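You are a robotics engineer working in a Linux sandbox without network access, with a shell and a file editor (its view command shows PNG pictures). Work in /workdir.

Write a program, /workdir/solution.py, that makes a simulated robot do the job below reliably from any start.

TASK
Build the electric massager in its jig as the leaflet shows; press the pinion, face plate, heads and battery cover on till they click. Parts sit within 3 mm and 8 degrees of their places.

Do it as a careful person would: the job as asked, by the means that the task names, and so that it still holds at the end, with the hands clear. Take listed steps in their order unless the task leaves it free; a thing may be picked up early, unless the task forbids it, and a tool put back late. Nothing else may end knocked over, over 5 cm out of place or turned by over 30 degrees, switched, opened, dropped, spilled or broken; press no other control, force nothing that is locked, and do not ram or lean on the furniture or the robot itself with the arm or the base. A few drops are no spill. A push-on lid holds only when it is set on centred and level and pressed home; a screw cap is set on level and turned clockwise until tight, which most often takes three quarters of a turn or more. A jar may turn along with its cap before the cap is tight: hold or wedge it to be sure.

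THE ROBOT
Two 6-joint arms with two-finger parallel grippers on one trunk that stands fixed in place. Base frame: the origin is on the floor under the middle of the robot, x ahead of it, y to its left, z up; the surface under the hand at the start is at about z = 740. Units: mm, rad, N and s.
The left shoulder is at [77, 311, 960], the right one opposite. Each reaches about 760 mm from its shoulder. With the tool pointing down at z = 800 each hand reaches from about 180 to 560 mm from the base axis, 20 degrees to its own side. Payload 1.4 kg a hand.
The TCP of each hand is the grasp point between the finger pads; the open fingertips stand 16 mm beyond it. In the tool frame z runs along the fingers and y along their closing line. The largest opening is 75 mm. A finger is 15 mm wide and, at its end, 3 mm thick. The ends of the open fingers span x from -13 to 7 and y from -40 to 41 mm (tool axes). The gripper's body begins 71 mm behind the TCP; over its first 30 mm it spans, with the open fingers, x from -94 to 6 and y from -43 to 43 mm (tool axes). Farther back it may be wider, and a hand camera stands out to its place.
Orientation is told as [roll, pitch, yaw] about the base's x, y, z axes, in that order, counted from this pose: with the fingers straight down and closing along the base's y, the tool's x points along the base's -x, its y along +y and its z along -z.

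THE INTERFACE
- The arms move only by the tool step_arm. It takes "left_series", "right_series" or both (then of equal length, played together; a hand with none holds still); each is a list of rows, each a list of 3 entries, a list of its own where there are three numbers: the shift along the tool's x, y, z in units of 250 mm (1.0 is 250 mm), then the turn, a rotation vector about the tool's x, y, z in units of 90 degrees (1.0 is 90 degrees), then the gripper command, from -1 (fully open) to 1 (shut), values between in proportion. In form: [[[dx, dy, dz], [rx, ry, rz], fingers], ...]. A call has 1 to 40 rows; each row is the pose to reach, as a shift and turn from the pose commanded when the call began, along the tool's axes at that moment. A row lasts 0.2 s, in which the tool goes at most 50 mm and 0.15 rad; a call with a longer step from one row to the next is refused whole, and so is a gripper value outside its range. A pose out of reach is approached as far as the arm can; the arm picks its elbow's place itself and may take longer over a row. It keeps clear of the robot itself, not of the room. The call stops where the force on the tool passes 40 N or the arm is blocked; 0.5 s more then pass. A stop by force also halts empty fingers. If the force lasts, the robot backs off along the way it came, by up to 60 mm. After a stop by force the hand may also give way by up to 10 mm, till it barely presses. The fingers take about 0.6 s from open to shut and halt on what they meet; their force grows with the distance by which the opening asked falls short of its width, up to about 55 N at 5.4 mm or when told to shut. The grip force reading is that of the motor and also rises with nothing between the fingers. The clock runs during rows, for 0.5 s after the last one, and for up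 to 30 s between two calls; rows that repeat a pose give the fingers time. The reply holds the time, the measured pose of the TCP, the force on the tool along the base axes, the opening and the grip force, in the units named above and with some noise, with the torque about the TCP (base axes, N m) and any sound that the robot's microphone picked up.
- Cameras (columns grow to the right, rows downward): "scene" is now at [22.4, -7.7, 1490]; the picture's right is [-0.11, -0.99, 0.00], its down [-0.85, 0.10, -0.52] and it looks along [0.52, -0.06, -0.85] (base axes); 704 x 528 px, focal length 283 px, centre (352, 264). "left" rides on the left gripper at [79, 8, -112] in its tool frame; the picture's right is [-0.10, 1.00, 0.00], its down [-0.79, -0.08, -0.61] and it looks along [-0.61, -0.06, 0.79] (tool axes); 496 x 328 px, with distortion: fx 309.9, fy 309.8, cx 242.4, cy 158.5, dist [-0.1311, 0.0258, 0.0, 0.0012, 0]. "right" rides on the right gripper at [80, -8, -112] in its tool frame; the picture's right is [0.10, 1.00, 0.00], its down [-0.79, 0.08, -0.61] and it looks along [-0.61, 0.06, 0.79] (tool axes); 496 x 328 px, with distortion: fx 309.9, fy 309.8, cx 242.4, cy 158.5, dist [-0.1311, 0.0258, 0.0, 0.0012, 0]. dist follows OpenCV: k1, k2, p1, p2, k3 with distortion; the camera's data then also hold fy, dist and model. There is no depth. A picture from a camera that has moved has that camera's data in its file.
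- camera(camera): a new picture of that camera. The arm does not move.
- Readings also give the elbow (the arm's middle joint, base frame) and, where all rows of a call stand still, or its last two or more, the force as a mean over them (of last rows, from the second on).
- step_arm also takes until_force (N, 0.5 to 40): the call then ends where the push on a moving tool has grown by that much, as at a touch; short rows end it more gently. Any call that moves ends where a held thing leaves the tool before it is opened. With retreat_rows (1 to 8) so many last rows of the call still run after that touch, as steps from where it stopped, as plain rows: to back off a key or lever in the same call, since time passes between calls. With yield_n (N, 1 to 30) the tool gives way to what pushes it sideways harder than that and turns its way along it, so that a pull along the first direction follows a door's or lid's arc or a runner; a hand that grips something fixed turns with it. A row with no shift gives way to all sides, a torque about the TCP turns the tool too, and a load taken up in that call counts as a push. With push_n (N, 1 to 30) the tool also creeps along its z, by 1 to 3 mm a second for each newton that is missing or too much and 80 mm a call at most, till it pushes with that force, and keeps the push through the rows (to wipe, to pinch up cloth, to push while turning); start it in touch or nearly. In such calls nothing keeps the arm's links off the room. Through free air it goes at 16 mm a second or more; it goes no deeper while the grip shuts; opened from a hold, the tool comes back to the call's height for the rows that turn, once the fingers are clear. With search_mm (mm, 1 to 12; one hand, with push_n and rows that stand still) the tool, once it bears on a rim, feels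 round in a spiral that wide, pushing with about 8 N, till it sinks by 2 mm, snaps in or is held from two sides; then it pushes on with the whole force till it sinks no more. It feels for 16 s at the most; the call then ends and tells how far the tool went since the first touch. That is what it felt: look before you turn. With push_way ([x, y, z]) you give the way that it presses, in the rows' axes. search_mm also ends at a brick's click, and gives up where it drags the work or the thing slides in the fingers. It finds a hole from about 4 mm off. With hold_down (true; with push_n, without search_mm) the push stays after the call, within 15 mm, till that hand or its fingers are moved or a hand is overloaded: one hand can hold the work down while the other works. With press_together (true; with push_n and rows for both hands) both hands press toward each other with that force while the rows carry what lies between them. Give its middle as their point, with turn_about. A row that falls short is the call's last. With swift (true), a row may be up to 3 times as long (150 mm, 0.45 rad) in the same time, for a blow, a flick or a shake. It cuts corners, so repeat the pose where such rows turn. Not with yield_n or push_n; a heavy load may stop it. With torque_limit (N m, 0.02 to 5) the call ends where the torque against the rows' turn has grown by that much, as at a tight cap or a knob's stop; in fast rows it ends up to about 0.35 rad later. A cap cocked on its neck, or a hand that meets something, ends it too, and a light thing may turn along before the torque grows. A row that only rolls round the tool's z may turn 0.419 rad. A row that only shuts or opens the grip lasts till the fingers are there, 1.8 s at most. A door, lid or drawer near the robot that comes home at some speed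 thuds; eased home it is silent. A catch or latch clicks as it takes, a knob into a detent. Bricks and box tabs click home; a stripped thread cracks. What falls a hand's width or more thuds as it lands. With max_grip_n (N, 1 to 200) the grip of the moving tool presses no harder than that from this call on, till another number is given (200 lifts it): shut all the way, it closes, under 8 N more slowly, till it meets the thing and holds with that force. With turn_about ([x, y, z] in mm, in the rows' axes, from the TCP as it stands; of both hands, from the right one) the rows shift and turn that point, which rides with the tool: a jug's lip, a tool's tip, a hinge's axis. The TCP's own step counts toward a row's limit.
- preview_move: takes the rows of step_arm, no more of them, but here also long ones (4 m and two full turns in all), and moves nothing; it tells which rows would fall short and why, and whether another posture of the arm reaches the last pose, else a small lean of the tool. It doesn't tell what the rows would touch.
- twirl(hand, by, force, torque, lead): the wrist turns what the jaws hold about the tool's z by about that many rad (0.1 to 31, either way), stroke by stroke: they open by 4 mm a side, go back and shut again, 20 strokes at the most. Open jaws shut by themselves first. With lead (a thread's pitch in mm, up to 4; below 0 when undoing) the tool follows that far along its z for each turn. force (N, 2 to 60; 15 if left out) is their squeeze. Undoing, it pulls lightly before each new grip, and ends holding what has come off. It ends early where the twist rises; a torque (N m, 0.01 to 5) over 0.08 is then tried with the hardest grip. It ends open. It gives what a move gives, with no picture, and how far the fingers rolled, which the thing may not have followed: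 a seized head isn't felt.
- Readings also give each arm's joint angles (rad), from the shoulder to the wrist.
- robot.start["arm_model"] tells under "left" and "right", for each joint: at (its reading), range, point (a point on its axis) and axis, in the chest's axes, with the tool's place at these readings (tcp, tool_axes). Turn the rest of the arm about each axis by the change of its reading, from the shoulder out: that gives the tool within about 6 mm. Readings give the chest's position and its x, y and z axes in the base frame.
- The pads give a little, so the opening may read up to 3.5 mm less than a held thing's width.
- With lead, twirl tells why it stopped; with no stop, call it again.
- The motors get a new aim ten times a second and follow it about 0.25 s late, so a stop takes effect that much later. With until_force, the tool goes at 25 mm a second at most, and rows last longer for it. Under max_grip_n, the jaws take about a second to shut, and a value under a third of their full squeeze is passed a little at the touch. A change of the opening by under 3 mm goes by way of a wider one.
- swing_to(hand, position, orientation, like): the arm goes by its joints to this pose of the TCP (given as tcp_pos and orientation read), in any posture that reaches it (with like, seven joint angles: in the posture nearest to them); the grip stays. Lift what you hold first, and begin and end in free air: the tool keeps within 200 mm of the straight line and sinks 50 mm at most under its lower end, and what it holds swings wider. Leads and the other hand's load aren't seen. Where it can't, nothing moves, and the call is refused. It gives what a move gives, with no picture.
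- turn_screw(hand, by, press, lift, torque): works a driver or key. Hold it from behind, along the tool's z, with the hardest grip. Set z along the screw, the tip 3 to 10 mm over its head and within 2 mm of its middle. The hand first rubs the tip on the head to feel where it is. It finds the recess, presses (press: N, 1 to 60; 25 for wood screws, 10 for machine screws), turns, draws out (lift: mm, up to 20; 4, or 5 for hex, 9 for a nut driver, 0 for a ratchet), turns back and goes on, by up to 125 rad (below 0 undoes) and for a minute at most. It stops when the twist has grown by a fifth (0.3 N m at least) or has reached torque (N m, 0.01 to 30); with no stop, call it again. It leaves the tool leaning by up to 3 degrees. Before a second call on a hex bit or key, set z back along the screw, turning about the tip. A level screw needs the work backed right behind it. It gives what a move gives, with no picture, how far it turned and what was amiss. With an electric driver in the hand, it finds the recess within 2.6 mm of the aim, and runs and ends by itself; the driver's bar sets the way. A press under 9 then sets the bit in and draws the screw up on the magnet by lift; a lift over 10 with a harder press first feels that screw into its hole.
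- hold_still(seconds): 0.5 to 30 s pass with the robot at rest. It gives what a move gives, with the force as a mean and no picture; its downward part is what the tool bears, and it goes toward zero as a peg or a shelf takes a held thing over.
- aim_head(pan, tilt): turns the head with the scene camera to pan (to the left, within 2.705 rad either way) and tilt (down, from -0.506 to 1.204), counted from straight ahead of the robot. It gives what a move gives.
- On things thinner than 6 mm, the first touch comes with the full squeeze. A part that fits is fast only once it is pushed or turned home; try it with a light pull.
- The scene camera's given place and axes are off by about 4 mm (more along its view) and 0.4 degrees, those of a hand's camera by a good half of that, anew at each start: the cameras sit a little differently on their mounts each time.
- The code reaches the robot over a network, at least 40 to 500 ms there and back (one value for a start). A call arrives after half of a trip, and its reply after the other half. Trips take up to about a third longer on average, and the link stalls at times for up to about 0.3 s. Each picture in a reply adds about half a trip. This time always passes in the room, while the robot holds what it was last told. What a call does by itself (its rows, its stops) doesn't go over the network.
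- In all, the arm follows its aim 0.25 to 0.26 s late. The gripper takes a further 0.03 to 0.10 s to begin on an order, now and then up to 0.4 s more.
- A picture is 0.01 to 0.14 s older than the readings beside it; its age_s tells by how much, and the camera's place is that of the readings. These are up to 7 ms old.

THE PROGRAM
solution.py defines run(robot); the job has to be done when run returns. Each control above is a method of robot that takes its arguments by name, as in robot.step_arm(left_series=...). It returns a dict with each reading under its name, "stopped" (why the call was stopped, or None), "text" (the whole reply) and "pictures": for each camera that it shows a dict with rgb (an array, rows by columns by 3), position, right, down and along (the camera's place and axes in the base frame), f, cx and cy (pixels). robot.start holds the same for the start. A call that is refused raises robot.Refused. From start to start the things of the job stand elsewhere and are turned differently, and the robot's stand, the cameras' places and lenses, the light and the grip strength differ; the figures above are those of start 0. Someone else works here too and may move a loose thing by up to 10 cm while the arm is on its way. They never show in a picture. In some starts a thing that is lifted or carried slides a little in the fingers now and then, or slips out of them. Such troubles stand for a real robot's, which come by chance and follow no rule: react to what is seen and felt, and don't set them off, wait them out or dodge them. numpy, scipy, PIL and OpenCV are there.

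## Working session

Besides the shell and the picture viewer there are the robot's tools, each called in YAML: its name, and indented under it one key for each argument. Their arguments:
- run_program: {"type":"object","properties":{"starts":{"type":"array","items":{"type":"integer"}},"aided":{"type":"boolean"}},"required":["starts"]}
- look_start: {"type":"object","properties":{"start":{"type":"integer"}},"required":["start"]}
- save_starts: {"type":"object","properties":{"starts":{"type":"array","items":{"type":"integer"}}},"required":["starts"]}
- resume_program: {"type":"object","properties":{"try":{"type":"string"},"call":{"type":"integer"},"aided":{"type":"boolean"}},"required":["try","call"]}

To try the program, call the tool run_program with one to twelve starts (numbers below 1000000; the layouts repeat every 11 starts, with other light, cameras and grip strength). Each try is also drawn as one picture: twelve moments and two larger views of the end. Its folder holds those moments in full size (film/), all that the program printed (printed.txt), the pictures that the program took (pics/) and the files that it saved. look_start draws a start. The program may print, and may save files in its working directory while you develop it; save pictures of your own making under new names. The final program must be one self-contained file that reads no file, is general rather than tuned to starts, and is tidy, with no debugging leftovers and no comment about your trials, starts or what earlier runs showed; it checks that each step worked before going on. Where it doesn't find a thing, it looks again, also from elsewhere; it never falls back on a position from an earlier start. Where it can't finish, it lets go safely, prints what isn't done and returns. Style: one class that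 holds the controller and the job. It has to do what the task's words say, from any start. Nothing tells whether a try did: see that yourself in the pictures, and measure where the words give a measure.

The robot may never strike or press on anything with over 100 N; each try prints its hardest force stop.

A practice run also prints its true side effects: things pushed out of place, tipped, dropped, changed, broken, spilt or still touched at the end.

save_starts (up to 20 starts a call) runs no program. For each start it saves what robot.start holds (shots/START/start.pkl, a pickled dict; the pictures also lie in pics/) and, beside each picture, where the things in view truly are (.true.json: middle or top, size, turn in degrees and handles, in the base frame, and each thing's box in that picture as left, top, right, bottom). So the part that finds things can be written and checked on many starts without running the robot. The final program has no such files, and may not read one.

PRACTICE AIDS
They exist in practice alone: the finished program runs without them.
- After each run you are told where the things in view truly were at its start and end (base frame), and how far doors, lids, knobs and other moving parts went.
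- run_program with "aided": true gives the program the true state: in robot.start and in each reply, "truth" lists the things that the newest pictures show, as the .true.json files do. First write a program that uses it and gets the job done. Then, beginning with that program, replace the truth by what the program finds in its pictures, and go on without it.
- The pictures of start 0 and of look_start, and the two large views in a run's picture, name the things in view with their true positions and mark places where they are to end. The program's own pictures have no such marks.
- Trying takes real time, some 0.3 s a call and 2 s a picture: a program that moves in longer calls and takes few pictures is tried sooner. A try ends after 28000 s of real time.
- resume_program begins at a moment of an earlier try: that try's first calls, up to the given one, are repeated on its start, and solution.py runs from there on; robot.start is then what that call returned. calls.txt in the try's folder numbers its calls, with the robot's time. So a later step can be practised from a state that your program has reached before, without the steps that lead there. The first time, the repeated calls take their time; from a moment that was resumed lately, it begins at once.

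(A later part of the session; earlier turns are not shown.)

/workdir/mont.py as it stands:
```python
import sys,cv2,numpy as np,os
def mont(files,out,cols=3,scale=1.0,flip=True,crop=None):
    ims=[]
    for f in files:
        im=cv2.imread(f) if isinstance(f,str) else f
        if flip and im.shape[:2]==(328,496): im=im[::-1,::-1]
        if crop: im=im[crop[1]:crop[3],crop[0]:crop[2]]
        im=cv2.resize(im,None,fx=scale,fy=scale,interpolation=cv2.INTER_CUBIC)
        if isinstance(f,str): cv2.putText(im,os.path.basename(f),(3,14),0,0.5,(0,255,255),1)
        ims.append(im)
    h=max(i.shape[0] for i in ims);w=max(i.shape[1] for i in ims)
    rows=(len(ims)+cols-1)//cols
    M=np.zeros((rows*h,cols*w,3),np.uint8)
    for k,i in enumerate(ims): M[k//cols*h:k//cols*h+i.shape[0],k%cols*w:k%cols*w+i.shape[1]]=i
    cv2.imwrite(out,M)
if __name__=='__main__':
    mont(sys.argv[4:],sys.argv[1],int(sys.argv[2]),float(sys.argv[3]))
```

```bash
cd /workdir && sed -n 1,350p src/e_job.py
```

```text
# ---------------------------------------------------------------- the job

TABLE = 740.0
TRAVEL_HEIGHT = 120.0
HOVER_HEIGHT = 48.0
FULL_GAP = 75.0
PICK_PLAY = 12.0
RELEASE_PLAY = 4.0
LEANS = np.radians([10, 15, 20, 25, 30, 35, 40, 44, 47, 50])
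YAWS = np.radians(np.arange(0, 360, 10))
FRICTION = np.array([5, 12, 9, 10, 9, 7]) / 1000
BACKSTEP = np.array([7, 4, 7, 8, 14, 14]) / 1000
RUN_UP = 16.0
GOOD_MERIT = 2.0
FINE = (1.5, 1.2, 0.9, 0.7, 0.7)


class Setback(Exception):
    """A step has gone wrong, and has to begin again."""


class MassagerBuilder:
    """Finds the jig and the parts, and builds the massager with both arms."""

    def __init__(self, robot):
        self.robot = robot
        self.reply = robot.start
        self.arms = [self.wake(side) for side in ("left", "right")]
        self.jig = None
        self.leaflet = []
        self.things = []
        self.sightings = []
        self.known_room = {}

    def wake(self, side):
        arm = make_arm(self.reply, side)
        tool = tool_reading(self.reply, side)
        arm.errors = np.zeros(21)
        arm.angles = angles_for(arm, tool)
        arm.aim = arm.angles.copy()
        arm.lead = {1: FRICTION.copy(), -1: -FRICTION}
        arm.gap = arm.asked_gap = FULL_GAP
        arm.given_mount = arm.mount = inverse(tool) @ make_view(self.reply["pictures"][side]).frame
        arm.held, arm.parked = None, False
        return arm

    def other(self, arm):
        return self.arms[arm is self.arms[0]]

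    # ------------------------------------------------------------ moving

    def tool(self, arm):
        return true_tool(arm, arm.angles)

    def play(self, arm, course, slack=False):
        """Takes the arm through the angles, a row each, aiming past them by what friction holds back.
        With slack, it aims right at them, so that the arm bears on nothing."""
        lead, last = arm.aim - arm.angles, arm.angles.copy()
        run, aims = np.zeros(6), []
        for angles in course:
            step = np.where(np.abs(angles - last) > 0.0007, angles - last, 0)
            run, last = np.where(step * run < 0, step, run + step), last + step
            wanted = 0 if slack else np.where(run > 0, arm.lead[1], np.where(run < 0, arm.lead[-1], lead))
            lead = lead + np.clip(wanted - lead, -0.02, 0.02)
            aims.append(angles + lead)
        return self.send(arm, aims), run

    def send(self, arm, aims):
        """Gives the motors these aims, a row each. Tells whether nothing stopped them."""
        back = inverse(arm_chain(arm, arm.aim)[-1])
        steps = [back @ arm_chain(arm, aim)[-1] for aim in aims]
        fingers = float(np.clip(1 - 2 * arm.asked_gap / FULL_GAP, -1, 1))
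        rows = [[(step[:3, 3] / 250).tolist(), (rotvec(step) / (np.pi / 2)).tolist(), fingers] for step in steps]
        self.note_reply(self.robot.step_arm(**{arm.side + "_series": rows}))
        complete = not self.reply["stopped"] and "out of reach" not in self.reply["text"]
        arm.aim, arm.parked = aims[-1] if complete else arm.angles.copy(), False
        if not complete:
            self.trace("INCOMPLETE", self.reply["stopped"], arm.gap, text=True)
        if arm.held and arm.gap < arm.held.width - 5:
            raise Setback(f"the {arm.held.part.name} slipped out")
        return complete

    def play_free(self, arm, course, gain=0.3):
        """Plays a course through free air, and learns from its end how much friction holds back."""
        complete, run = self.play(arm, course)
        lag = arm.aim - arm.angles
        if complete and np.abs(lag).max() < 0.04:
            for way in (1, -1):
                arm.lead[way] += gain * (way * run > 0.005) * (lag - arm.lead[way])
        return complete

    def note_reply(self, reply):
        self.reply = reply
        for arm in self.arms:
            arm.angles = angles_for(arm, tool_reading(reply, arm.side))
            arm.gap = reply[arm.side + "_finger_gap"]

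    def follow(self, arm, route, pace=30.0):
        """Eases the arm along a route of angles, at up to pace mm a row."""
        route = np.vstack([arm.angles, route])
        fine = np.vstack([np.linspace(a, b, 6)[1:] for a, b in zip(route, route[1:])])
        fine = np.vstack([arm.angles, fine])
        tools = [arm_chain(arm, angles)[-1] for angles in fine]
        steps = np.array([difference(b, a) for a, b in zip(tools, tools[1:])])
        way = np.r_[0, np.cumsum(np.maximum(np.linalg.norm(steps[:, :3], axis=1), 330 * np.linalg.norm(steps[:, 3:], axis=1)))]
        speeds = np.ones(int(way[-1] / pace) + 4)
        speeds[[0, 1, -2, -1]] = 0.35, 0.7, 0.6, 0.25
        marks = np.cumsum(speeds) / speeds.sum() * way[-1]
        course = np.array([np.interp(marks, way, column) for column in fine.T]).T
        return all(self.play_free(arm, course[first:first + 40]) for first in range(0, len(course), 40))

    def straight(self, arm, start, goal):
        step = difference(goal, start)
        count = int(np.linalg.norm(step[:3]) / 15) + 1
        return angles_to_read(arm, np.array([nudged(start, step * (k + 1) / count) for k in range(count)]))

    def glide(self, arm, goal, pace=12.0):
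        return self.follow(arm, self.straight(arm, self.tool(arm), goal), pace)

    def descent(self, arm, goal, beyond=0.0):
        """A course that backs off and comes down through the goal. Every joint then slides the
        same way each time, so that friction leaves the tool at the same place."""
        heights = np.r_[RUN_UP, RUN_UP - 2, np.arange(RUN_UP - 5, -beyond + 1, -2.5), -beyond + 0.6, -beyond]
        course = angles_to_read(arm, np.array([raised(goal, height) for height in heights]))
        course -= np.sign(course[-1] - course[0]) * BACKSTEP * np.clip(2 * heights[:, None] / RUN_UP - 1, 0, 1)
        here = self.tool(arm)
        rise = np.clip(goal[2, 3] + RUN_UP - here[2, 3], 0, None)
        lifted = angles_to_read(arm, raised(here, 0.7 * rise))
        count = int(np.abs(course[0] - lifted).max() / 0.03) + 2
        return np.vstack([np.linspace(arm.angles, lifted, 2 + int(rise / 8))[1:], np.linspace(lifted, course[0], count)[1:], course[1:]])

    def descend(self, arm, goal):
        return self.play_free(arm, self.descent(arm, goal), 0.6)

    def aloft(self, arm, tool):
        """The tool frame raised to the height for travel, and drawn in as far as the arm needs."""
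        lowest = carry(tool, FINGER_APEX)[2] if arm.held is None else (tool @ arm.held.in_tool)[2, 3]
        lifted = raised(tool, max(0.0, TABLE + TRAVEL_HEIGHT - lowest))
        inward = unit((arm.base - tool[:3, 3]) * [1, 1, 0])
        options = np.array([pose(inward * way) @ lifted for way in range(0, 80, 5)])
        return options[np.argmax(np.minimum(ease_of(arm, options), 0.25))]

    def travel(self, arm, goal):
        """Goes up, over and down to the goal."""
        here = self.tool(arm)
        up, over = self.aloft(arm, here), self.aloft(arm, goal)
        across = np.linspace(angles_to_read(arm, up), angles_to_read(arm, over), 6)[1:-1]
        across = angles_to_read(arm, np.array([self.aloft(arm, true_tool(arm, angles)) for angles in across] + [over]))
        if not self.follow(arm, np.vstack([self.straight(arm, here, up), across, self.straight(arm, over, goal)])):
            raise Setback(f"the {arm.side} arm was stopped on its way")

    def set_gap(self, arm, gap):
        arm.asked_gap = gap
        self.send(arm, [arm.aim] * 2)

    def park(self, arm):
        if not arm.parked:
            outward = np.sign(arm.base[1])
            self.travel(arm, pose(arm.base + [215, 150 * outward, -50], leaning(0.3 * outward, 0.2)))
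            arm.parked = True

    def go(self, arm, goal, gap):
        """Gets the other arm out of the way, and travels to the goal while the fingers take the gap."""
        self.park(self.other(arm))
        arm.asked_gap = gap
        self.travel(arm, goal)

    # ------------------------------------------------------------ seeing

    def bodies(self, but=None, bulk=False):
        """The frames and solids of all that stands on the table."""
        standing = [(thing.frame, thing.part.bulk if bulk else thing.part.shape.solids)
                    for thing in self.things if thing is not but and all(thing is not arm.held for arm in self.arms)]
        return standing + ([] if self.jig is None else [(self.jig, JIG.solids)]) + self.leaflet

    def look(self, arm):
        """A picture of the arm's camera, placed by what is known of the arm's errors."""
        view = make_view(self.robot.camera(camera=arm.side)["pictures"][arm.side])
        view.arm, view.gap = arm, arm.gap
        view.angles = angles_for(arm, view.frame @ inverse(arm.given_mount))
        self.place_view(view, true_tool(arm, view.angles))
        return view

    def place_view(self, view, tool):
        arm, other = view.arm, self.other(view.arm)
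        view.tool, view.frame = tool, tool @ arm.mount
        view.blockers = [(tool, hand_solids(view.gap + 2 * (arm.held is not None)), 1.2),
                         (self.tool(other), hand_solids(other.gap), 2.5)]

    def with_things(self, view, but=None):
        """The view with the things that may hide another, and the jig unless it is the one sought."""
        bodies = [(frame, solids, 0.3) for frame, solids in self.bodies(but) if solids is not JIG.solids or but is not JIG]
        bodies += [(self.tool(arm) @ arm.held.in_tool, arm.held.part.shape.solids, 2.0)
                   for arm in self.arms if arm.held not in (None, but)]
        return Record(**{**vars(view), "blockers": view.blockers + bodies})

    def sight_jig(self, view, reach=14, slack=1.0):
        """Fits the jig in a view. Gives the fit, or None if the jig isn't there."""
        plate = next((thing for thing in self.things if thing.part is PLATE and thing.seat is not None), None)
        whole, housing = (with_plate(form) if plate else form for form in (JIG, HOUSING))
        seen = self.with_things(view, JIG)
        seen.blockers = [blocker for blocker in seen.blockers if not plate or blocker[0] is not plate.frame]
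        trust = trust_of(*[4 * slack] * 3, *[0.7 * slack] * 3)
        found = locate(whole, seen, self.jig, reach, trust, slack=slack)
        if found.match < 0.35 or found.count < 100:
            return None
        if slack == 1:
            base = fit(shape(BASE.edges, whole.solids), [seen], found.frame, found.frame, trust, FINE)
            spread = np.linalg.inv(base.information + trust) + np.linalg.inv(trust_of(0.8, 0.8, 0.2, 0.1, 0.1, 0.7))
            found = fit(housing, [seen], found.frame, base.frame, np.linalg.inv(spread), FINE)
        return found

    # ------------------------------------------------------------ calibrating

    def viewpoints(self, arm, target, distances, leans, swings, rolls=(0.0,), row=-0.28):
        """Tool frames from which the camera has the target just below the fingertips."""
        heading = np.arctan2(*(target - arm.base)[1::-1])
        frames = []
        for distance, lean, swing, roll in itertools.product(distances, leans, swings, rolls):
            axes = turn(Z * (heading + swing)) @ turn(X * roll) @ leaning(0, lean)
            frames.append(pose(target - axes @ carry(arm.mount, unit(np.array([0, row, 1])) * distance), axes))
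        return np.array(frames)

    def calibrate(self, arm):
        """Looks at the jig from several postures to learn the arm's errors and its camera's mount."""
        target = carry(self.jig, [0, -20, 40])
        options = self.viewpoints(arm, target, (250, 300, 350, 400), np.radians([5, 15, 25, 35]),
                                  (-0.7, -0.35, 0, 0.35, 0.7), (-0.3, 0, 0.3))
        options = options[(ease_of(arm, options) > 0.7) & (options[:, 2, 3] > TABLE + 135) & (options[:, 0, 3] < target[0])]
        angles = angles_to_read(arm, options)
        choice = np.argmin(np.abs(angles[:, 4:]).sum(1) + np.abs(options[:, 2, 3] - TABLE - 185) / 50)
        views, tried = [], []
        while len(views) < 6 and len(tried) < 12:
            tried.append(choice)
            self.go(arm, options[choice], (FULL_GAP, 25.0, 50.0)[len(views) % 3])
            view = self.look(arm)
            found = self.sight_jig(view, *((50, 8.0) if len(views) < 2 else (25, 3.0)))
            if found:
                views.append(view)
                self.sightings.append(Record(arm=arm, angles=view.angles, in_camera=inverse(view.frame) @ found.frame,
                                             information=found.information))
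                self.solve_errors()
            spread = np.linalg.norm((angles[:, None] - angles[tried]) * [2, 1.5, 1, 1, 1.5, 1], axis=-1)
            choice = np.argmax(spread.min(1))
        if len(views) < 3:
            return False
        arm.mount = inverse(fit_fingers(views, arm.mount)) @ arm.mount
        self.solve_errors()
        return True

    def solve_errors(self):
        """Fits both arms' errors and the jig's place to all sightings of the jig."""
        floor = np.linalg.inv(trust_of(0.7, 0.7, 0.7, 0.15, 0.15, 0.15))
        level = np.eye(6)[:, [0, 1, 5]]
        for _ in range(3):
            trust = block_diag(*map(error_trust, self.arms), level.T @ trust_of(5, 5, 5, 1, 1, 1) @ level)
            pull = trust @ np.r_[-self.arms[0].errors, -self.arms[1].errors, level.T @ difference(self.jig_from_scene, self.jig)]
            for sighting in self.sightings:
                arm = sighting.arm
                seen = true_tool(arm, sighting.angles) @ arm.mount @ sighting.in_camera
                rates = np.zeros((6, 45))
                first = 21 * self.arms.index(arm)
                rates[:, first:first + 21], rates[:, 42:] = error_rates(arm, sighting.angles, seen[:3, 3]), -level
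                miss = difference(self.jig, seen)
                weight = np.linalg.inv(floor + np.linalg.inv(sighting.information + 1e-6 * np.eye(6)))
                if len(self.sightings) > 4 and sighting.in_camera is not self.sightings[-1].in_camera:
                    weight = weight / (1 + miss @ weight @ miss / 60)
                trust, pull = trust + rates.T @ weight @ rates, pull + rates.T @ weight @ miss
            step = np.linalg.solve(trust, pull)
            self.arms[0].errors, self.arms[1].errors = self.arms[0].errors + step[:21], self.arms[1].errors + step[21:42]
            self.jig = nudged(self.jig, level @ step[42:])

    # ------------------------------------------------------------ planning

    def room(self, points, but=None):
        """How far the points are from the table and all that stands on it, up to 30 mm."""
        least = min(30.0, points[:, 2].min() - TABLE + 3)
        for frame, solids in self.bodies(but, bulk=True):
            local = carry(inverse(frame), points)
            local = local[clearance(local, [bounds_of(solids)]) < least]
            if len(local):
                least = min(least, clearance(local, solids).min())
        return least

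    def hand_room(self, arm, tool, gap, but):
        """The room round the hand at this frame and on its way down to it."""
        key = (arm.side, gap, *tool[:3].round(2).ravel())
        if key not in self.known_room:
            fingers, body = carry(tool, finger_points(gap)), carry(tool, body_points(arm.mount))
            fingers = np.vstack([fingers, fingers[::3] + 8 * Z, fingers[1::3] + 25 * Z])
            self.known_room[key] = min(self.room(fingers, but), self.room(body, but) / 2)
        return self.known_room[key]

    def best_transfer(self, thing, source, goal, seated):
        """The best way to take a thing from one frame to another, or None."""
        part = thing.part
        grasps = [(hold, lean, ahead, grasp_frame(hold, yaw, lean, ahead)) for hold in part.grips
                  for yaw in (YAWS if hold.yaw is None else (hold.yaw, hold.yaw + np.pi)) for lean in LEANS for ahead in hold.ahead]
        frames = np.array([grasp[-1] for grasp in grasps])
        taste = np.array([-0.6 * abs(lean - 0.4) - 8 * max(0, lean - 0.55) ** 2 - 0.01 * abs(ahead) for _, lean, ahead, _ in grasps])
        if not part.symmetry:
            source, goal = upright(source[:3, 3]), upright(goal[:3, 3])
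        goals = np.array([goal @ upright(0 * Z, yaw) for yaw in (np.arange(0, 6.2, part.symmetry) if part.symmetry else YAWS)])
        picks = np.array([ease_of(arm, source @ frames) for arm in self.arms])[:, None]
        places = np.array([ease_of(arm, goals[:, None] @ frames) for arm in self.arms])
        hopes = np.where((picks > 0) & (places > 0), np.sqrt(np.abs(picks)) + (1 + seated) * np.sqrt(np.abs(places)) + taste, -9)
        best = None
        for index in np.argsort(-hopes, axis=None)[:(hopes > -9).sum()]:
            which, end, number = np.unravel_index(index, hopes.shape)
            if best and best.merit >= hopes[which, end, number] - 0.02:
                break
            arm, (hold, lean, _, grasp) = self.arms[which], grasps[number]
            at_goal = self.hand_room(arm, raised(goals[end] @ grasp, 2), hold.width + RELEASE_PLAY, thing)
            if at_goal < 0.5:
                continue
            at_source = self.hand_room(arm, source @ grasp, hold.width + PICK_PLAY, thing)
            merit = hopes[which, end, number] - 0.3 * (max(0, 4 - at_goal) + max(0, 4 - at_source))
            if at_source > 0.5 and (best is None or merit > best.merit):
                best = Record(arm=arm, thing=thing, seated=seated, hold=hold, lean=lean, grasp=grasp, source=source, goal=goals[end], merit=merit,
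                              ease=(picks[which, 0, number], places[which, end, number]), room=(at_source, at_goal))
        return best

    def loose(self, part):
        return [thing for thing in self.things if thing.part is part and thing.seat is None]

    def free_spots(self, thing):
        """Places on the table, amid the things that lie there, with room to set this one down."""
        outline = ConvexHull([other.frame[:2, 3] for other in self.things] + self.trodden)
        spots = np.array(list(itertools.product(range(250, 650, 20), range(-700, 700, 20), [TABLE + 4.0])))
        spots = spots[(spots[:, :2] @ outline.equations[:, :2].T + outline.equations[:, 2]).max(1) < 0]
        free = np.min([clearance(carry(inverse(frame), spots), solids) for frame, solids in self.bodies(thing, True)], 0) - thing.part.radius
        return spots[free > 12], free[free > 12]

    def best_relay(self, thing, seat):
        """The best way to set a thing down where it can be gripped well for its seat, or None."""
        spots, free = self.free_spots(thing)
        taker = min(self.arms, key=lambda arm: np.linalg.norm(arm.base - thing.frame[:3, 3]))
        setter = min(self.arms, key=lambda arm: np.linalg.norm(arm.base - seat[:3, 3]))
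        strain = sum(np.abs(np.linalg.norm((spots - arm.base)[:, :2], axis=1) - 440) for arm in (taker, setter))
        cost = strain - 4 * np.minimum(free, 70) + np.maximum(0, 200 - np.linalg.norm(spots - self.jig[:3, 3], axis=1))
        yaws = np.arange(0, np.pi, np.pi / 9) if thing.part.symmetry == np.pi else (0.0,)
        best = None
        for _ in range(4):
            if not np.isfinite(cost).any() or (best and best.merit > GOOD_MERIT):
                break
            spot = spots[np.argmin(cost)]
            cost[np.linalg.norm(spots - spot, axis=1) < 70] = np.inf
            for yaw in yaws:
```

```bash
cd /workdir && sed -n 351,700p src/e_job.py; cat tplan.py truth.py an8.py
```

```text
                middle = upright([*spot[:2], TABLE], yaw)
                first = self.best_transfer(thing, thing.frame, middle, False)
                second = first and self.best_transfer(thing, middle, seat, True)
                if second:
                    first.merit = second.merit + 0.1 * (first.merit - 2)
                    best = first if not best or first.merit > best.merit else best
        return best

    def best_plan(self, part, seat):
        """How to get one of the loose parts of this kind to the seat, or nearer to it; or None."""
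        self.known_room = {}
        plans = [self.best_transfer(thing, thing.frame, seat, True) for thing in self.loose(part)]
        best = max(filter(None, plans), key=lambda plan: plan.merit, default=None)
        if best and (best.merit > GOOD_MERIT or best.thing.relays > 1):
            return best
        for thing in self.loose(part):
            relay = self.best_relay(thing, seat)
            if relay and (not best or relay.merit > best.merit + 0.35):
                return relay
        return best

    # ------------------------------------------------------------ searching

    def search(self, satisfied, near, spread):
        """Looks over the table, round that place first, till it is satisfied. Tells whether it is."""
        grid = np.array(list(itertools.product(range(220, 800, 25), range(-800, 801, 25), [TABLE + 10.0])))
        chance = np.exp(-np.linalg.norm((grid - near)[:, :2], axis=1) / spread)
        chance *= np.min([np.linalg.norm((grid - arm.base)[:, :2], axis=1) for arm in self.arms], 0) < 740
        options = []
        for arm in self.arms:
            tools = np.array([pose(arm.base + turn(Z * heading) @ [out, 0, 0] + Z * (TABLE + height - arm.base[2]), leaning(heading + swing, lean))
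                              for heading in np.arange(-1.2, 1.3, 0.2) for out in (230, 310, 390, 470)
                              for height, lean in ((150, 0.0), (190, 0.25)) for swing in (-0.6, 0, 0.6)])
            tools = tools[(ease_of(arm, tools) > 0.4) & (tools[:, 0, 3] < self.jig[0, 3] + 20)
                          & (np.sign(arm.base[1]) * tools[:, 1, 3] > -120)]
            lens = make_view(self.robot.start["pictures"][arm.side])
            for tool in tools:
                lens.frame, lens.blockers = tool @ arm.mount, [(tool, hand_solids(FULL_GAP), 4.0), (self.jig, [cylinder(47, 0, 70)], 0.0)]
                distance = np.linalg.norm(grid - lens.frame[:3, 3], axis=1)
                shown = distance < 470
                shown[shown] = in_picture(lens, project(lens, grid[shown]), 22) & unblocked(lens, grid[shown])
                options.append(Record(arm=arm, tool=tool, shown=shown * np.clip((520 - distance) / 170, 0, 0.85)))
        for _ in range(24):
            if satisfied():
                return True
            best = max(options, key=lambda option: chance @ option.shown * (1.0 if option.arm.parked else 1.4))
            options = [option for option in options if option is not best]
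            chance *= 1 - best.shown
            self.go(best.arm, best.tool, FULL_GAP)
            self.take_stock(self.look(best.arm))
        return satisfied()

    def take_stock(self, view):
        """Brings the list of loose things up to date with what a view shows."""
        for part, frame in self.detect(view):
            known = [thing for thing in self.loose(part) if np.linalg.norm(thing.frame[:3, 3] - frame[:3, 3]) < 15]
            if not known:
                self.things.append(Record(part=part, frame=frame, seat=None, relays=0))
                self.trodden.append(frame[:2, 3])

    def forget(self, thing):
        self.things = [other for other in self.things if other is not thing]
        self.last_seen = thing.frame[:3, 3]

    # ------------------------------------------------------------ picking

    def sight(self, thing, view, reach):
        """Brings the frame of a thing that stands on the table up to date. Gives up the step if it is gone."""
        form = thing.part.shape
        yaws = np.arange(4) * form.period / 4 if 0 < form.period < 1 else (0.0,)
        found = locate(form, self.with_things(view, thing), thing.frame, reach, trust_of(8, 8, 2, 0.5, 0.5, 6), yaws)
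        self.trace("sight", found.match, found.count, difference(found.frame, thing.frame), views=[self.with_things(view, thing)], found=found, form=form)
        if found.match < 0.3 or not self.confirm(thing, found):
            self.forget(thing)
            raise Setback(f"the {thing.part.name} isn't where it was")
        thing.frame = found.frame

    def confirm(self, thing, found):
        return True

    def grasp_at(self, plan):
        """The tool's frame for the planned grasp on the thing as it now stands."""
        yaw, frame, symmetry = yaw_of(plan.source), plan.thing.frame, plan.thing.part.symmetry
        if plan.hold.yaw is not None:
            yaw += wrapped(yaw_of(frame) - yaw, symmetry)
        return upright(frame[:3, 3], yaw) @ plan.grasp

    def pick(self, plan):
        arm, hold, thing = plan.arm, plan.hold, plan.thing
        self.go(arm, raised(self.grasp_at(plan), max(25.0, HOVER_HEIGHT - hold.low)), hold.width + PICK_PLAY)
        self.sight(thing, self.look(arm), 25)
        for _ in range(4):
            self.descend(arm, self.grasp_at(plan))
            view = self.look(arm)
            self.sight(thing, view, 8)
            miss = difference(self.grasp_at(plan), view.tool)
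            across = miss[:3] @ view.tool[:3, 1]
            self.trace("grasp miss", miss)
            if abs(across) < 2.0 and abs(miss[2]) < 1.2 and np.linalg.norm(miss[:2] - across * view.tool[:2, 1]) < 1.8:
                break
        self.set_gap(arm, 0.0)
        self.trace("gripped", arm.gap, self.reply[arm.side + "_grasp_force"])
        if abs(arm.gap + 1.5 - hold.width) > 3:
            raise Setback(f"the {thing.part.name} isn't gripped well")
        thing.in_tool = thing.as_gripped = squared_up(inverse(view.tool) @ thing.frame, hold)
        thing.width = arm.gap
        arm.held = thing

    def let_go(self, arm, gap):
        """Opens the fingers without springing aside, and lifts them clear."""
        self.relax(arm)
        arm.held = None
        self.set_gap(arm, gap)
        self.glide(arm, raised(self.tool(arm), 45))

    def set_down(self, plan):
        arm, thing = plan.arm, plan.thing
        goal = plan.goal @ plan.grasp
        foot = (goal @ thing.in_tool)[2, 3] - TABLE
        self.travel(arm, raised(goal, HOVER_HEIGHT))
        self.descend(arm, raised(goal, 2 - foot))
        for _ in range(4):
            before = self.tool(arm)[2, 3]
            self.bear_down(arm, 5)
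            if before - self.tool(arm)[2, 3] < 2:
                break
        thing.frame = self.tool(arm) @ thing.in_tool
        thing.relays += 1
        self.trace("set down", thing.frame[:3, 3], self.reply[arm.side + "_contact_force"])
        self.let_go(arm, plan.hold.width + PICK_PLAY)
        self.sight(thing, self.look(arm), 12)

    def draw_in(self, thing):
        """Draws a flat thing that is too far to grip nearer, with the fingertips on its brim."""
        centre, (radius, height) = thing.frame[:3, 3], thing.part.brim
        arm = min(self.arms, key=lambda arm: np.linalg.norm(arm.base - centre))
        inward, outline = unit((arm.base - centre) * [1, 1, 0]), ring(thing.part.radius, 4)[:, :3]
        pulls = [(length * np.cos(angle) - 10 * abs(angle), turn(Z * angle) @ inward, length)
                 for angle in np.radians(np.arange(-50, 51, 10)) for length in range(20, 101, 10)
                 if all(self.room(centre + outline + turn(Z * angle) @ inward * way + 20 * Z * up, thing) > 5
                        for way in range(10, length + 1, 10) for up in (0, 1))]
        if not pulls:
            raise Setback(f"the {thing.part.name} can't be drawn nearer")
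        _, way, length = max(pulls, key=lambda pull: pull[0])
        heading = np.arctan2(-inward[1], -inward[0])
        touches = np.array([pose(way * radius + Z * height - axes @ FINGER_APEX, axes) for lean in LEANS
                            for swing in (-0.3, -0.15, 0, 0.15, 0.3) for axes in [leaning(heading + swing, lean)]])
        ease = ease_of(arm, pose(centre) @ touches)
        self.known_room = {}
        touch = next((touches[k] for k in np.argsort(-ease) if ease[k] > 0 and all(
            self.hand_room(arm, pose(centre + way * share * length) @ touches[k], 0.0, thing) > 1 for share in (0, 0.5, 1))), None)
        if touch is None:
            raise Setback(f"the {thing.part.name} is out of reach")
        self.trace("DRAG", way, length, ease.max())
        self.go(arm, raised(pose(centre) @ touch, HOVER_HEIGHT - height), 0.0)
        self.sight(thing, self.look(arm), 25)
        self.descend(arm, raised(pose(thing.frame[:3, 3]) @ touch, 1))
        self.bear_down(arm, 9)
        self.trace("bearing", self.reply[arm.side + "_contact_force"])
        self.slide(arm, way * length)
        self.trace("dragged", self.reply[arm.side + "_contact_force"])
        thing.frame = pose((self.tool(arm) @ inverse(touch))[:3, 3] * [1, 1, 0] + Z * TABLE, thing.frame[:3, :3])
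        self.let_go(arm, 40.0)
        self.sight(thing, self.look(arm), 30)

    # ------------------------------------------------------------ placing

    def measure_held(self, arm, resting=None):
        """Where the held thing is against the housing. resting: the height of its foot, if it is known."""
        thing, view = arm.held, self.look(arm)
        housing = self.sight_jig(view) or self.sight_jig(view, 35, 3.0)
        if not housing:
            raise Setback("the housing isn't seen")
        self.place_view(view, self.jig @ inverse(housing.frame) @ view.tool)
        form, seen = thing.part.shape, self.with_things(view, thing)
        yaws = np.arange(4) * form.period / 4 if 0 < form.period < 1 else (0.0,)
        prior = view.tool @ thing.as_gripped
        first = locate(form, seen, view.tool @ thing.in_tool, 10, held_trust(view.tool, thing.part, 3.0), yaws)
        prior = prior @ upright(0 * Z, 0 if thing.part.symmetry == np.pi else yaw_of(inverse(prior) @ first.frame))
        found = fit(form, [seen], first.frame, prior, held_trust(view.tool, thing.part, 1.0), FINE)
        self.trace("held", housing.match, first.match, found.match, difference(first.frame, found.frame), difference(found.frame, prior), views=[seen], found=found, form=form)
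        if first.match > 1.15 * found.match:
            found = first
            thing.as_gripped = inverse(view.tool) @ found.frame
        if found.match < 0.25:
            raise Setback(f"the {thing.part.name} isn't seen in the fingers")
        if resting is not None:
            line_of_sight = unit(carry(found.frame, Z * thing.part.height / 2) - view.frame[:3, 3])
            shift = (resting - found.frame[2, 3]) * line_of_sight[2] / (line_of_sight[2] ** 2 + 0.1)
            self.trace("depth shift", shift)
            found.frame = pose(line_of_sight * np.clip(shift, -3, 3)) @ found.frame
        thing.in_tool = inverse(view.tool) @ found.frame
        return found.frame

    def goal_for(self, part, seat, frame):
        """The seat, turned as near to the frame as the part's symmetry allows."""
        twist = yaw_of(frame) - yaw_of(seat)
        return seat @ upright(0 * Z, twist - wrapped(twist, part.symmetry) if part.symmetry else twist)

    def slide(self, arm, shift):
        """Moves the aim by the shift. Where the hand can't follow, the soft arm presses the harder for it."""
        start = arm_chain(arm, arm.aim)[-1]
        count = int(np.linalg.norm(shift) / 4) + 1
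        aims = list(angles_for(arm, np.array([pose(shift * (k + 1) / count) @ start for k in range(count)])))
        return self.send(arm, aims + aims[-1:])

    def bear_down(self, arm, depth):
        return self.slide(arm, -depth * Z)

    def relax(self, arm):
        count = int(np.abs(arm.aim - arm.angles).max() / 0.04) + 1
        self.send(arm, list(np.linspace(arm.aim, arm.angles, count + 1)[1:]))

    def insert(self, plan, seat):
        arm, thing, part = plan.arm, plan.thing, plan.thing.part
        seat = self.goal_for(part, seat, plan.goal @ plan.grasp @ thing.in_tool)
        self.travel(arm, raised(seat, part.entry + 19) @ inverse(thing.in_tool))

        def now():
            return offset @ self.tool(arm) @ thing.in_tool

        def report(word):
            self.trace(word, difference(now(), seat), self.reply[arm.side + "_contact_force"], self.reply.get("heard", ""))

        blocked = False
        for attempt in range(14):
            frame = self.measure_held(arm, seat[2, 3] + part.entry if blocked else None)
            seat = self.goal_for(part, seat, frame)
            offset = frame @ inverse(self.tool(arm) @ thing.in_tool)
            miss = difference(frame, seat)
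            self.trace("align", miss)
            entry = inverse(offset) @ raised(seat, part.entry) @ inverse(thing.in_tool)
            if attempt == 0 or (not blocked and np.linalg.norm(miss[:2]) > 2):
                self.descend(arm, raised(entry, 3))
                continue
            self.play(arm, self.descent(arm, raised(entry, 3), 3 + min(part.entry + 1, 7)))
            report("lowered")
            blocked = now()[2, 3] - seat[2, 3] > part.entry - 2.0
            if blocked:
                self.bear_down(arm, 4)
                report("urged")
                blocked = now()[2, 3] - seat[2, 3] > part.entry - 2.5
            if not blocked:
                break
        else:
            raise Setback(f"the {part.name} won't go in")
        if "heard" not in self.reply:
            self.bear_down(arm, max(0, now()[2, 3] - seat[2, 3]) + 4)
            report("home")
        for step in range(8 if part.pressed else 0):
            if "snap" in str(self.reply.get("heard")) or self.reply[arm.side + "_contact_force"][2] > 26:
                break
            self.bear_down(arm, 8)
            report("pushed")
        thing.frame, thing.seat = seat, seat
        self.let_go(arm, plan.hold.width + RELEASE_PLAY)
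        view = self.look(arm)
        housing = self.sight_jig(view)
        if housing:
            self.place_view(view, self.jig @ inverse(housing.frame) @ view.tool)
            seen, form = self.with_things(view, thing), part.shape
            yaws = np.arange(4) * form.period / 4 if 0 < form.period < 1 else (0.0,)
            found = locate(form, seen, seat, 8, trust_of(2, 2, 3, 2, 2, 5), yaws)
            self.trace("rests at", difference(found.frame, seat), found.match, views=[seen], found=found, form=form)

    def trace(self, *words, **more):
        pass

    def recover(self):
        """Gets both hands empty and clear after a setback."""
        for arm in self.arms:
            if arm.held:
                self.trace("RECOVER", arm.gap, arm.held.width)
                thing, arm.held = arm.held, None
                thing.frame = self.tool(arm) @ thing.in_tool
                self.forget(thing)
                self.look(arm)
            if not arm.parked:
                self.let_go(arm, min(FULL_GAP, arm.gap + PICK_PLAY))

    def install(self, part, seat):
        for _ in range(7):
            try:
                if not self.loose(part) and not self.search(lambda: self.loose(part), self.last_seen, 90):
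                    return False
                plan = self.best_plan(part, self.jig @ seat)
                if not plan and not part.brim:
                    return False
                if not plan:
                    self.draw_in(self.loose(part)[0])
                    continue
                self.trace("PLAN", part.name, plan.seated, plan.arm.side, plan.hold.width, np.degrees(plan.lean), plan.ease, plan.room, plan.merit, plan.source[:2, 3], plan.goal[:2, 3])
                self.pick(plan)
                if plan.seated:
                    self.insert(plan, self.jig @ seat)
                    return True
                self.set_down(plan)
            except Setback as setback:
                self.trace("SETBACK", setback)
                self.recover()
        return False

    def lay_out(self):
        """Moves parts that the finished head would put out of reach."""
        for thing in [thing for part in (HEAD, SWITCH, BATTERY, COVER) for thing in self.loose(part)]:
            seat, real = self.jig @ thing.part.seats[0], self.things
            self.things = real + [Record(part=HEAD, frame=self.jig @ place, seat=place) for place in HEAD.seats]
            self.known_room = {}
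            spot = upright([*(self.jig[:2, 3] - [130, 0]), TABLE + 100])
            shut_in = np.linalg.norm(thing.frame[:2, 3] - self.jig[:2, 3]) < 200 and not any(
                self.best_transfer(thing, thing.frame, spot @ upright(0 * Z, yaw), False) for yaw in (0, 0.8, 1.6, 2.4))
            self.things, self.known_room = real, {}
            plan = shut_in and self.best_relay(thing, seat)
            self.trace("lay out", thing.part.name, shut_in, bool(plan)) if shut_in else None
            if plan:
                try:
                    self.pick(plan)
                    self.set_down(plan)
                except Setback as setback:
                    self.trace("SETBACK", setback)
                    self.recover()

    def build(self):
        for arm in self.arms:
            self.park(arm)
        self.find_jig()
        self.last_seen, self.trodden = self.jig[:3, 3], [self.jig[:2, 3]]
        for arm in self.arms:
            self.calibrate(arm)
            self.trace("calibrated", arm.errors[:9] * 57.3, arm.errors[9:12], difference(arm.mount, arm.given_mount), self.jig[:3, 3])
        self.search(lambda: all(len(self.loose(part)) >= len(part.seats) for part in LEAFLET_ORDER), self.jig[:3, 3], 400)
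        self.trace("found", len(self.things))
        self.lay_out()
        for part in LEAFLET_ORDER:
            for seat in part.seats:
                if not self.install(part, seat):
                    self.trace("FAILED", part.name)
                    print("FAILED", part.name)
                    return
        for arm in self.arms:
            self.park(arm)
        print("done")
from devwrap import *
def setup(s):
    b=MassagerBuilder(Record(start=pickle.load(open(f'shots/{s}/start.pkl','rb'))))
    b.jig=pose([T.JIG[s][0],T.JIG[s][1]+28,740])
    b.things=[Record(part=KIND[t['name']],frame=upright([*t['centre'][:2],740],np.radians(t['yaw'])),seat=None,relays=0) for t in T.things(s) if t['name'] in KIND]
    b.trodden=[b.jig[:2,3]]+[t.frame[:2,3] for t in b.things]
    return b
def desc(p):
    if p is None: return 'NONE'
    g=p.goal@p.grasp
    return f"{p.thing.part.name[:5]}{'' if p.seated else '>'+str(p.goal[:2,3].astype(int))} {p.arm.side[0]} w{p.hold.width} L{np.degrees(p.lean):.0f} y{np.degrees(np.arctan2(-g[0,1],g[1,1])):.0f} r{p.room[0]:.0f}/{p.room[1]:.0f} m{p.merit:.1f}"
if __name__=='__main__':
  for s in map(int,sys.argv[1:]):
    b=setup(s);t0=time.time();print('==',s,T.JIG[s]);out=[]
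    b.pick=lambda p:out.append('LAYOUT '+desc(p))
    def sd(p): p.thing.frame=p.goal;p.thing.relays+=1
    b.set_down=sd;b.lay_out()
    for part in LEAFLET_ORDER:
        for seat in part.seats:
            for k in range(3):
                if not b.loose(part): break
                p=b.best_plan(part,b.jig@seat);out.append(desc(p))
                if not p: b.things=[t for t in b.things if t is not b.loose(part)[0]];break
                if p.seated: p.thing.frame=b.jig@seat;p.thing.seat=seat;break
                sd(p)
    print('; '.join(out),round(time.time()-t0,1))
import json,numpy as np
JIG=[(540,-14),(540,-14),(590,86),(590,-14),(440,-314),(540,-64),(540,-64),(540,-114),(540,36),(490,86),(490,86)]
def things(s):
    th={}
    for c in ['scene','right','left']:
        for t in json.load(open(f'/workdir/shots/{s%11}/pics/000_{c}.true.json'))['things']: th[(t['name'],tuple(t['centre']))]=t
    return list(th.values())
def layout(truth):
    keys={tuple(t['centre']) for t in truth}
    return max(range(11),key=lambda s:len(keys&{tuple(t['centre']) for t in things(s)}))
import sys
from devwrap import *
prev=None
a,b=int(sys.argv[2]),int(sys.argv[3])
for n,(name,kw,r) in enumerate(records(sys.argv[1])):
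    if name=='start': prev=r;continue
    if name!='step_arm': continue
    side='left' if 'left_series' in kw else 'right'
    if a<=n<=b:
        rows=kw[side+'_series'];T0=tool_reading(prev,side);T1=tool_reading(r,side)
        want=T0[:3,:3]@(np.array(rows[-1][0])*250)
        print(n,side[0],len(rows),{k:v for k,v in kw.items() if 'series' not in k and k!='push_way'},'asked',want.round(1),'got',(T1[:3,3]-T0[:3,3]).round(1),'F',r[side+'_contact_force'],r['stopped'])
        extra=[l for l in r['text'].split('\n') if not l.startswith(('left','right','time_s','chest','head pan'))]
        if extra: print('     ',' / '.join(extra)[:300])
    prev=r
```

View /workdir/start0/pics/000_scene.png

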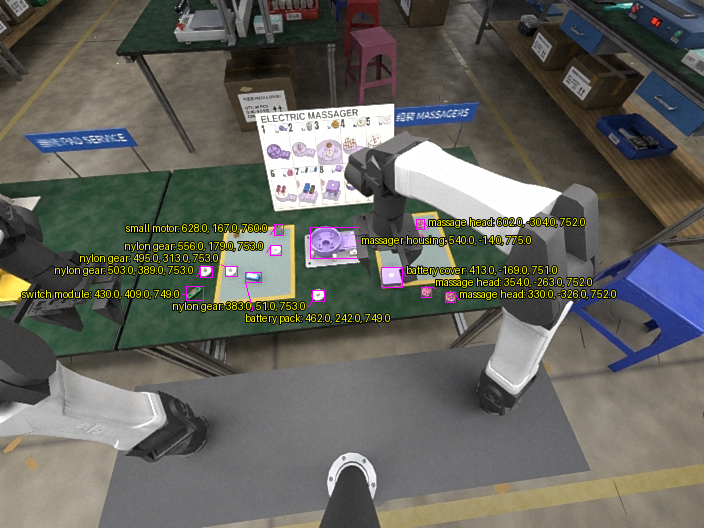

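```bash
cd /workdir && ls runs/011_start14 runs/011_start14/film; cat runs/011_start15/trace.txt | cut -c1-400; grep -n -A12 DRAG runs/011_start14/trace.txt | cut -c1-300 | head -50
```

```text
runs/011_start14:
calls.txt
film
film.png
ov
pics
printed.txt
rec.pkl
solution.py
trace.txt

runs/011_start14/film:
00_0s.png
01_21s.png
02_53s.png
03_79s.png
04_108s.png
05_141s.png
06_181s.png
07_228s.png
08_288s.png
09_340s.png
10_427s.png
11_518s.png
 15 t38 calibrated [0.26 -0.40 -0.13 0.45 0.05 0.79 0.10 0.05 0.01] [0.16 -3.2 -4.6] [-3.4 0.74 -0.21 0.01 -0.00 0.00] [442.2 -287.1 740.0] 
 17 t47 INCOMPLETE None 74.9  | right hand out of reach, approached as far as the arm can: row 8 (row 8: the arm would meet the robot's body; short by 7.0 mm and 0.035 rad)
87:146 t310 DRAG [-0.99 -0.14 0.00] 100 0.74 
88-149 t323 sight 0.91 351 [4.0 -2.4 2.2 -0.31 -0.27 0.50] 
89-151 t328 bearing [-2.2 -0.50 1.5] 
90-152 t334 dragged [4.0 0.60 0.10] 
91-156 t339 sight 0.24 342 [1.1 -3.0 13.7 -0.06 0.22 -3.1] 
92-156 t339 SETBACK the face plate isn't where it was 
93:161 t349 DRAG [-0.99 -0.14 0.00] 100 0.74 
94-163 t354 sight 0.90 352 [4.4 -5.7 2.3 -0.33 -0.24 0.49] 
95-165 t359 bearing [-8.4 -1.5 2.8] 
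96-166 t365 dragged [4.0 -0.40 0.00] 
97-170 t370 sight 0.24 342 [1.3 -0.85 14.0 -0.04 0.27 -1.5] 
98-170 t370 SETBACK the face plate isn't where it was 
99:175 t380 DRAG [-0.99 -0.14 0.00] 100 0.74 
100-177 t386 sight 0.90 352 [4.7 -6.1 2.3 -0.35 -0.25 -0.62] 
101-179 t390 bearing [-4.5 -1.2 2.0] 
102-180 t396 dragged [4.0 0.70 -0.70] 
103-184 t401 sight 0.25 341 [-0.79 2.3 14.7 -0.03 0.36 -1.5] 
104-184 t401 SETBACK the face plate isn't where it was 
105:189 t411 DRAG [-0.99 -0.14 0.00] 100 0.74 
106-191 t416 sight 0.90 352 [4.7 -5.9 2.1 -0.33 -0.24 -0.60] 
107-193 t421 bearing [-3.8 -1.8 2.3] 
108-194 t427 dragged [3.7 -0.10 -0.80] 
109-198 t432 sight 0.25 341 [2.0 1.5 14.0 -0.14 0.21 -1.5] 
110-198 t432 SETBACK the face plate isn't where it was 
111:203 t442 DRAG [-0.99 -0.14 0.00] 100 0.74 
112-205 t448 sight 0.89 351 [4.7 -5.5 2.5 -0.33 -0.24 -0.58] 
113-207 t453 bearing [-3.0 -1.1 1.4] 
114-208 t455 INCOMPLETE stopped in row 10 (right hand): the force on the tool passed its limit at 40 N (the readings are from after the stop); the commanded pose is now the measured one 0.00  | stops so far: 1, the hardest at 40 N / stopped in row 10 (right hand): the force on the tool passed its li
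115-208 t455 dragged [-4.9 -0.40 0.10] 
116-212 t460 sight 0.91 341 [20.2 2.8 4.2 -0.05 -0.11 -0.03] 
117:212 t460 DRAG [-0.99 -0.14 0.00] 100 0.66 
118-214 t464 sight 0.89 351 [0.21 1.3 -2.2 -0.01 0.16 0.14] 
119-216 t469 bearing [-1.0 -0.20 2.4] 
120-217 t476 dragged [5.0 0.30 -0.20] 
121-221 t480 sight 0.23 342 [0.72 -0.97 14.5 -0.08 0.30 -1.9] 
122-221 t480 SETBACK the face plate isn't where it was 
123:226 t491 DRAG [-0.99 -0.14 0.00] 100 0.74 
124-228 t496 sight 0.90 351 [4.7 -5.6 2.3 -0.34 -0.27 0.41] 
125-230 t501 bearing [3.6 0.00 0.30] 
126-231 t507 dragged [4.2 -0.50 -0.20] 
127-235 t512 sight 0.25 342 [2.1 -0.30 14.3 -0.06 0.39 -1.2] 
128-235 t512 SETBACK the face plate isn't where it was 
129-238 t517 FAILED face plate 
```

```bash
cd /workdir && ls runs/011_start14/pics | tail -20; ls runs/011_start14/ov | tail -14; python3 an8.py runs/011_start14 147 156;  python3 an8.py runs/011_start14 205 212; python3 mont.py v/m.png 3 1 runs/011_start14/ov/149_0.jpg runs/011_start14/ov/156_0.jpg runs/011_start14/ov/212_0.jpg runs/011_start14/film/09_340s.png runs/011_start14/film/10_427s.png
```

```text
227_right.json
227_right.png
235_right.json
235_right.png
240_right.json
240_right.png
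242_right.json
242_right.png
250_right.json
250_right.png
252_right.json
252_right.png
260_right.json
260_right.png
265_right.json
265_right.png
267_right.json
267_right.png
275_right.json
275_right.png
149_0.jpg
156_0.jpg
163_0.jpg
170_0.jpg
177_0.jpg
184_0.jpg
191_0.jpg
198_0.jpg
205_0.jpg
212_0.jpg
214_0.jpg
221_0.jpg
228_0.jpg
235_0.jpg
147 l 25 {} asked [-290.9  465.1   48.1] got [-287.8  468.2   47.9] F [1.7, 1.6, 0.7] None
148 r 25 {} asked [ 450.7  258.6 -114.3] got [ 453.1  255.8 -102.9] F [0.7, -0.4, 0.4] None
150 r 10 {} asked [  3.8  -2.7 -37.3] got [  1.7  -2.5 -40.3] F [-5.4, -1.4, 2.2] None
151 r 4 {} asked [ 0. -0. -9.] got [ 4.1  1.2 -0.3] F [-2.2, -0.5, 1.5] None
152 r 26 {} asked [-98.9 -14.6  -2.8] got [-90.4 -12.8  -8.3] F [4.0, 0.6, 0.1] None
153 r 1 {} asked [13.6  1.9 11.2] got [0.5 0.4 1. ] F [1.0, 0.4, 0.5] None
154 r 2 {} asked [0. 0. 0.] got [-1.4  8.5  0.1] F [-0.4, 0.8, 0.2] None
155 r 7 {} asked [ 4.5  0.  55.8] got [-0.6 -5.2 39.5] F [-1.1, 0.4, -1.6] None
206 r 10 {} asked [  3.2  -2.9 -38.1] got [  2.4  -5.2 -38.3] F [0.8, 0.1, 1.2] None
207 r 4 {} asked [ 0.2 -0.  -9. ] got [ 2.5 -0.4 -5.4] F [-3.0, -1.1, 1.4] None
208 r 26 {} asked [-98.8 -15.1  -2.9] got [-25.2  -2.5  -6.3] F [-4.9, -0.4, 0.1] stopped in row 10 (right hand): the force on the tool passed its limit at 40 N (the readings are from after the stop); the commanded pose is now the measured one
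      stops so far: 1, the hardest at 40 N / stopped in row 10 (right hand): the force on the tool passed its limit at 40 N (the readings are from after the stop); the commanded pose is now the measured one
209 r 1 {} asked [0. 0. 0.] got [ 0.2 -1.3  0.2] F [-0.9, -0.5, -0.7] None
      stops so far: 1, the hardest at 40 N
210 r 2 {} asked [0. 0. 0.] got [-0.3  0.  -0.3] F [-1.2, -0.3, -0.2] None
      stops so far: 1, the hardest at 40 N
211 r 7 {} asked [ 5.2  0.5 61.8] got [-2.  -0.7 41.5] F [-0.5, -0.1, -2.0] None
      stops so far: 1, the hardest at 40 N
```

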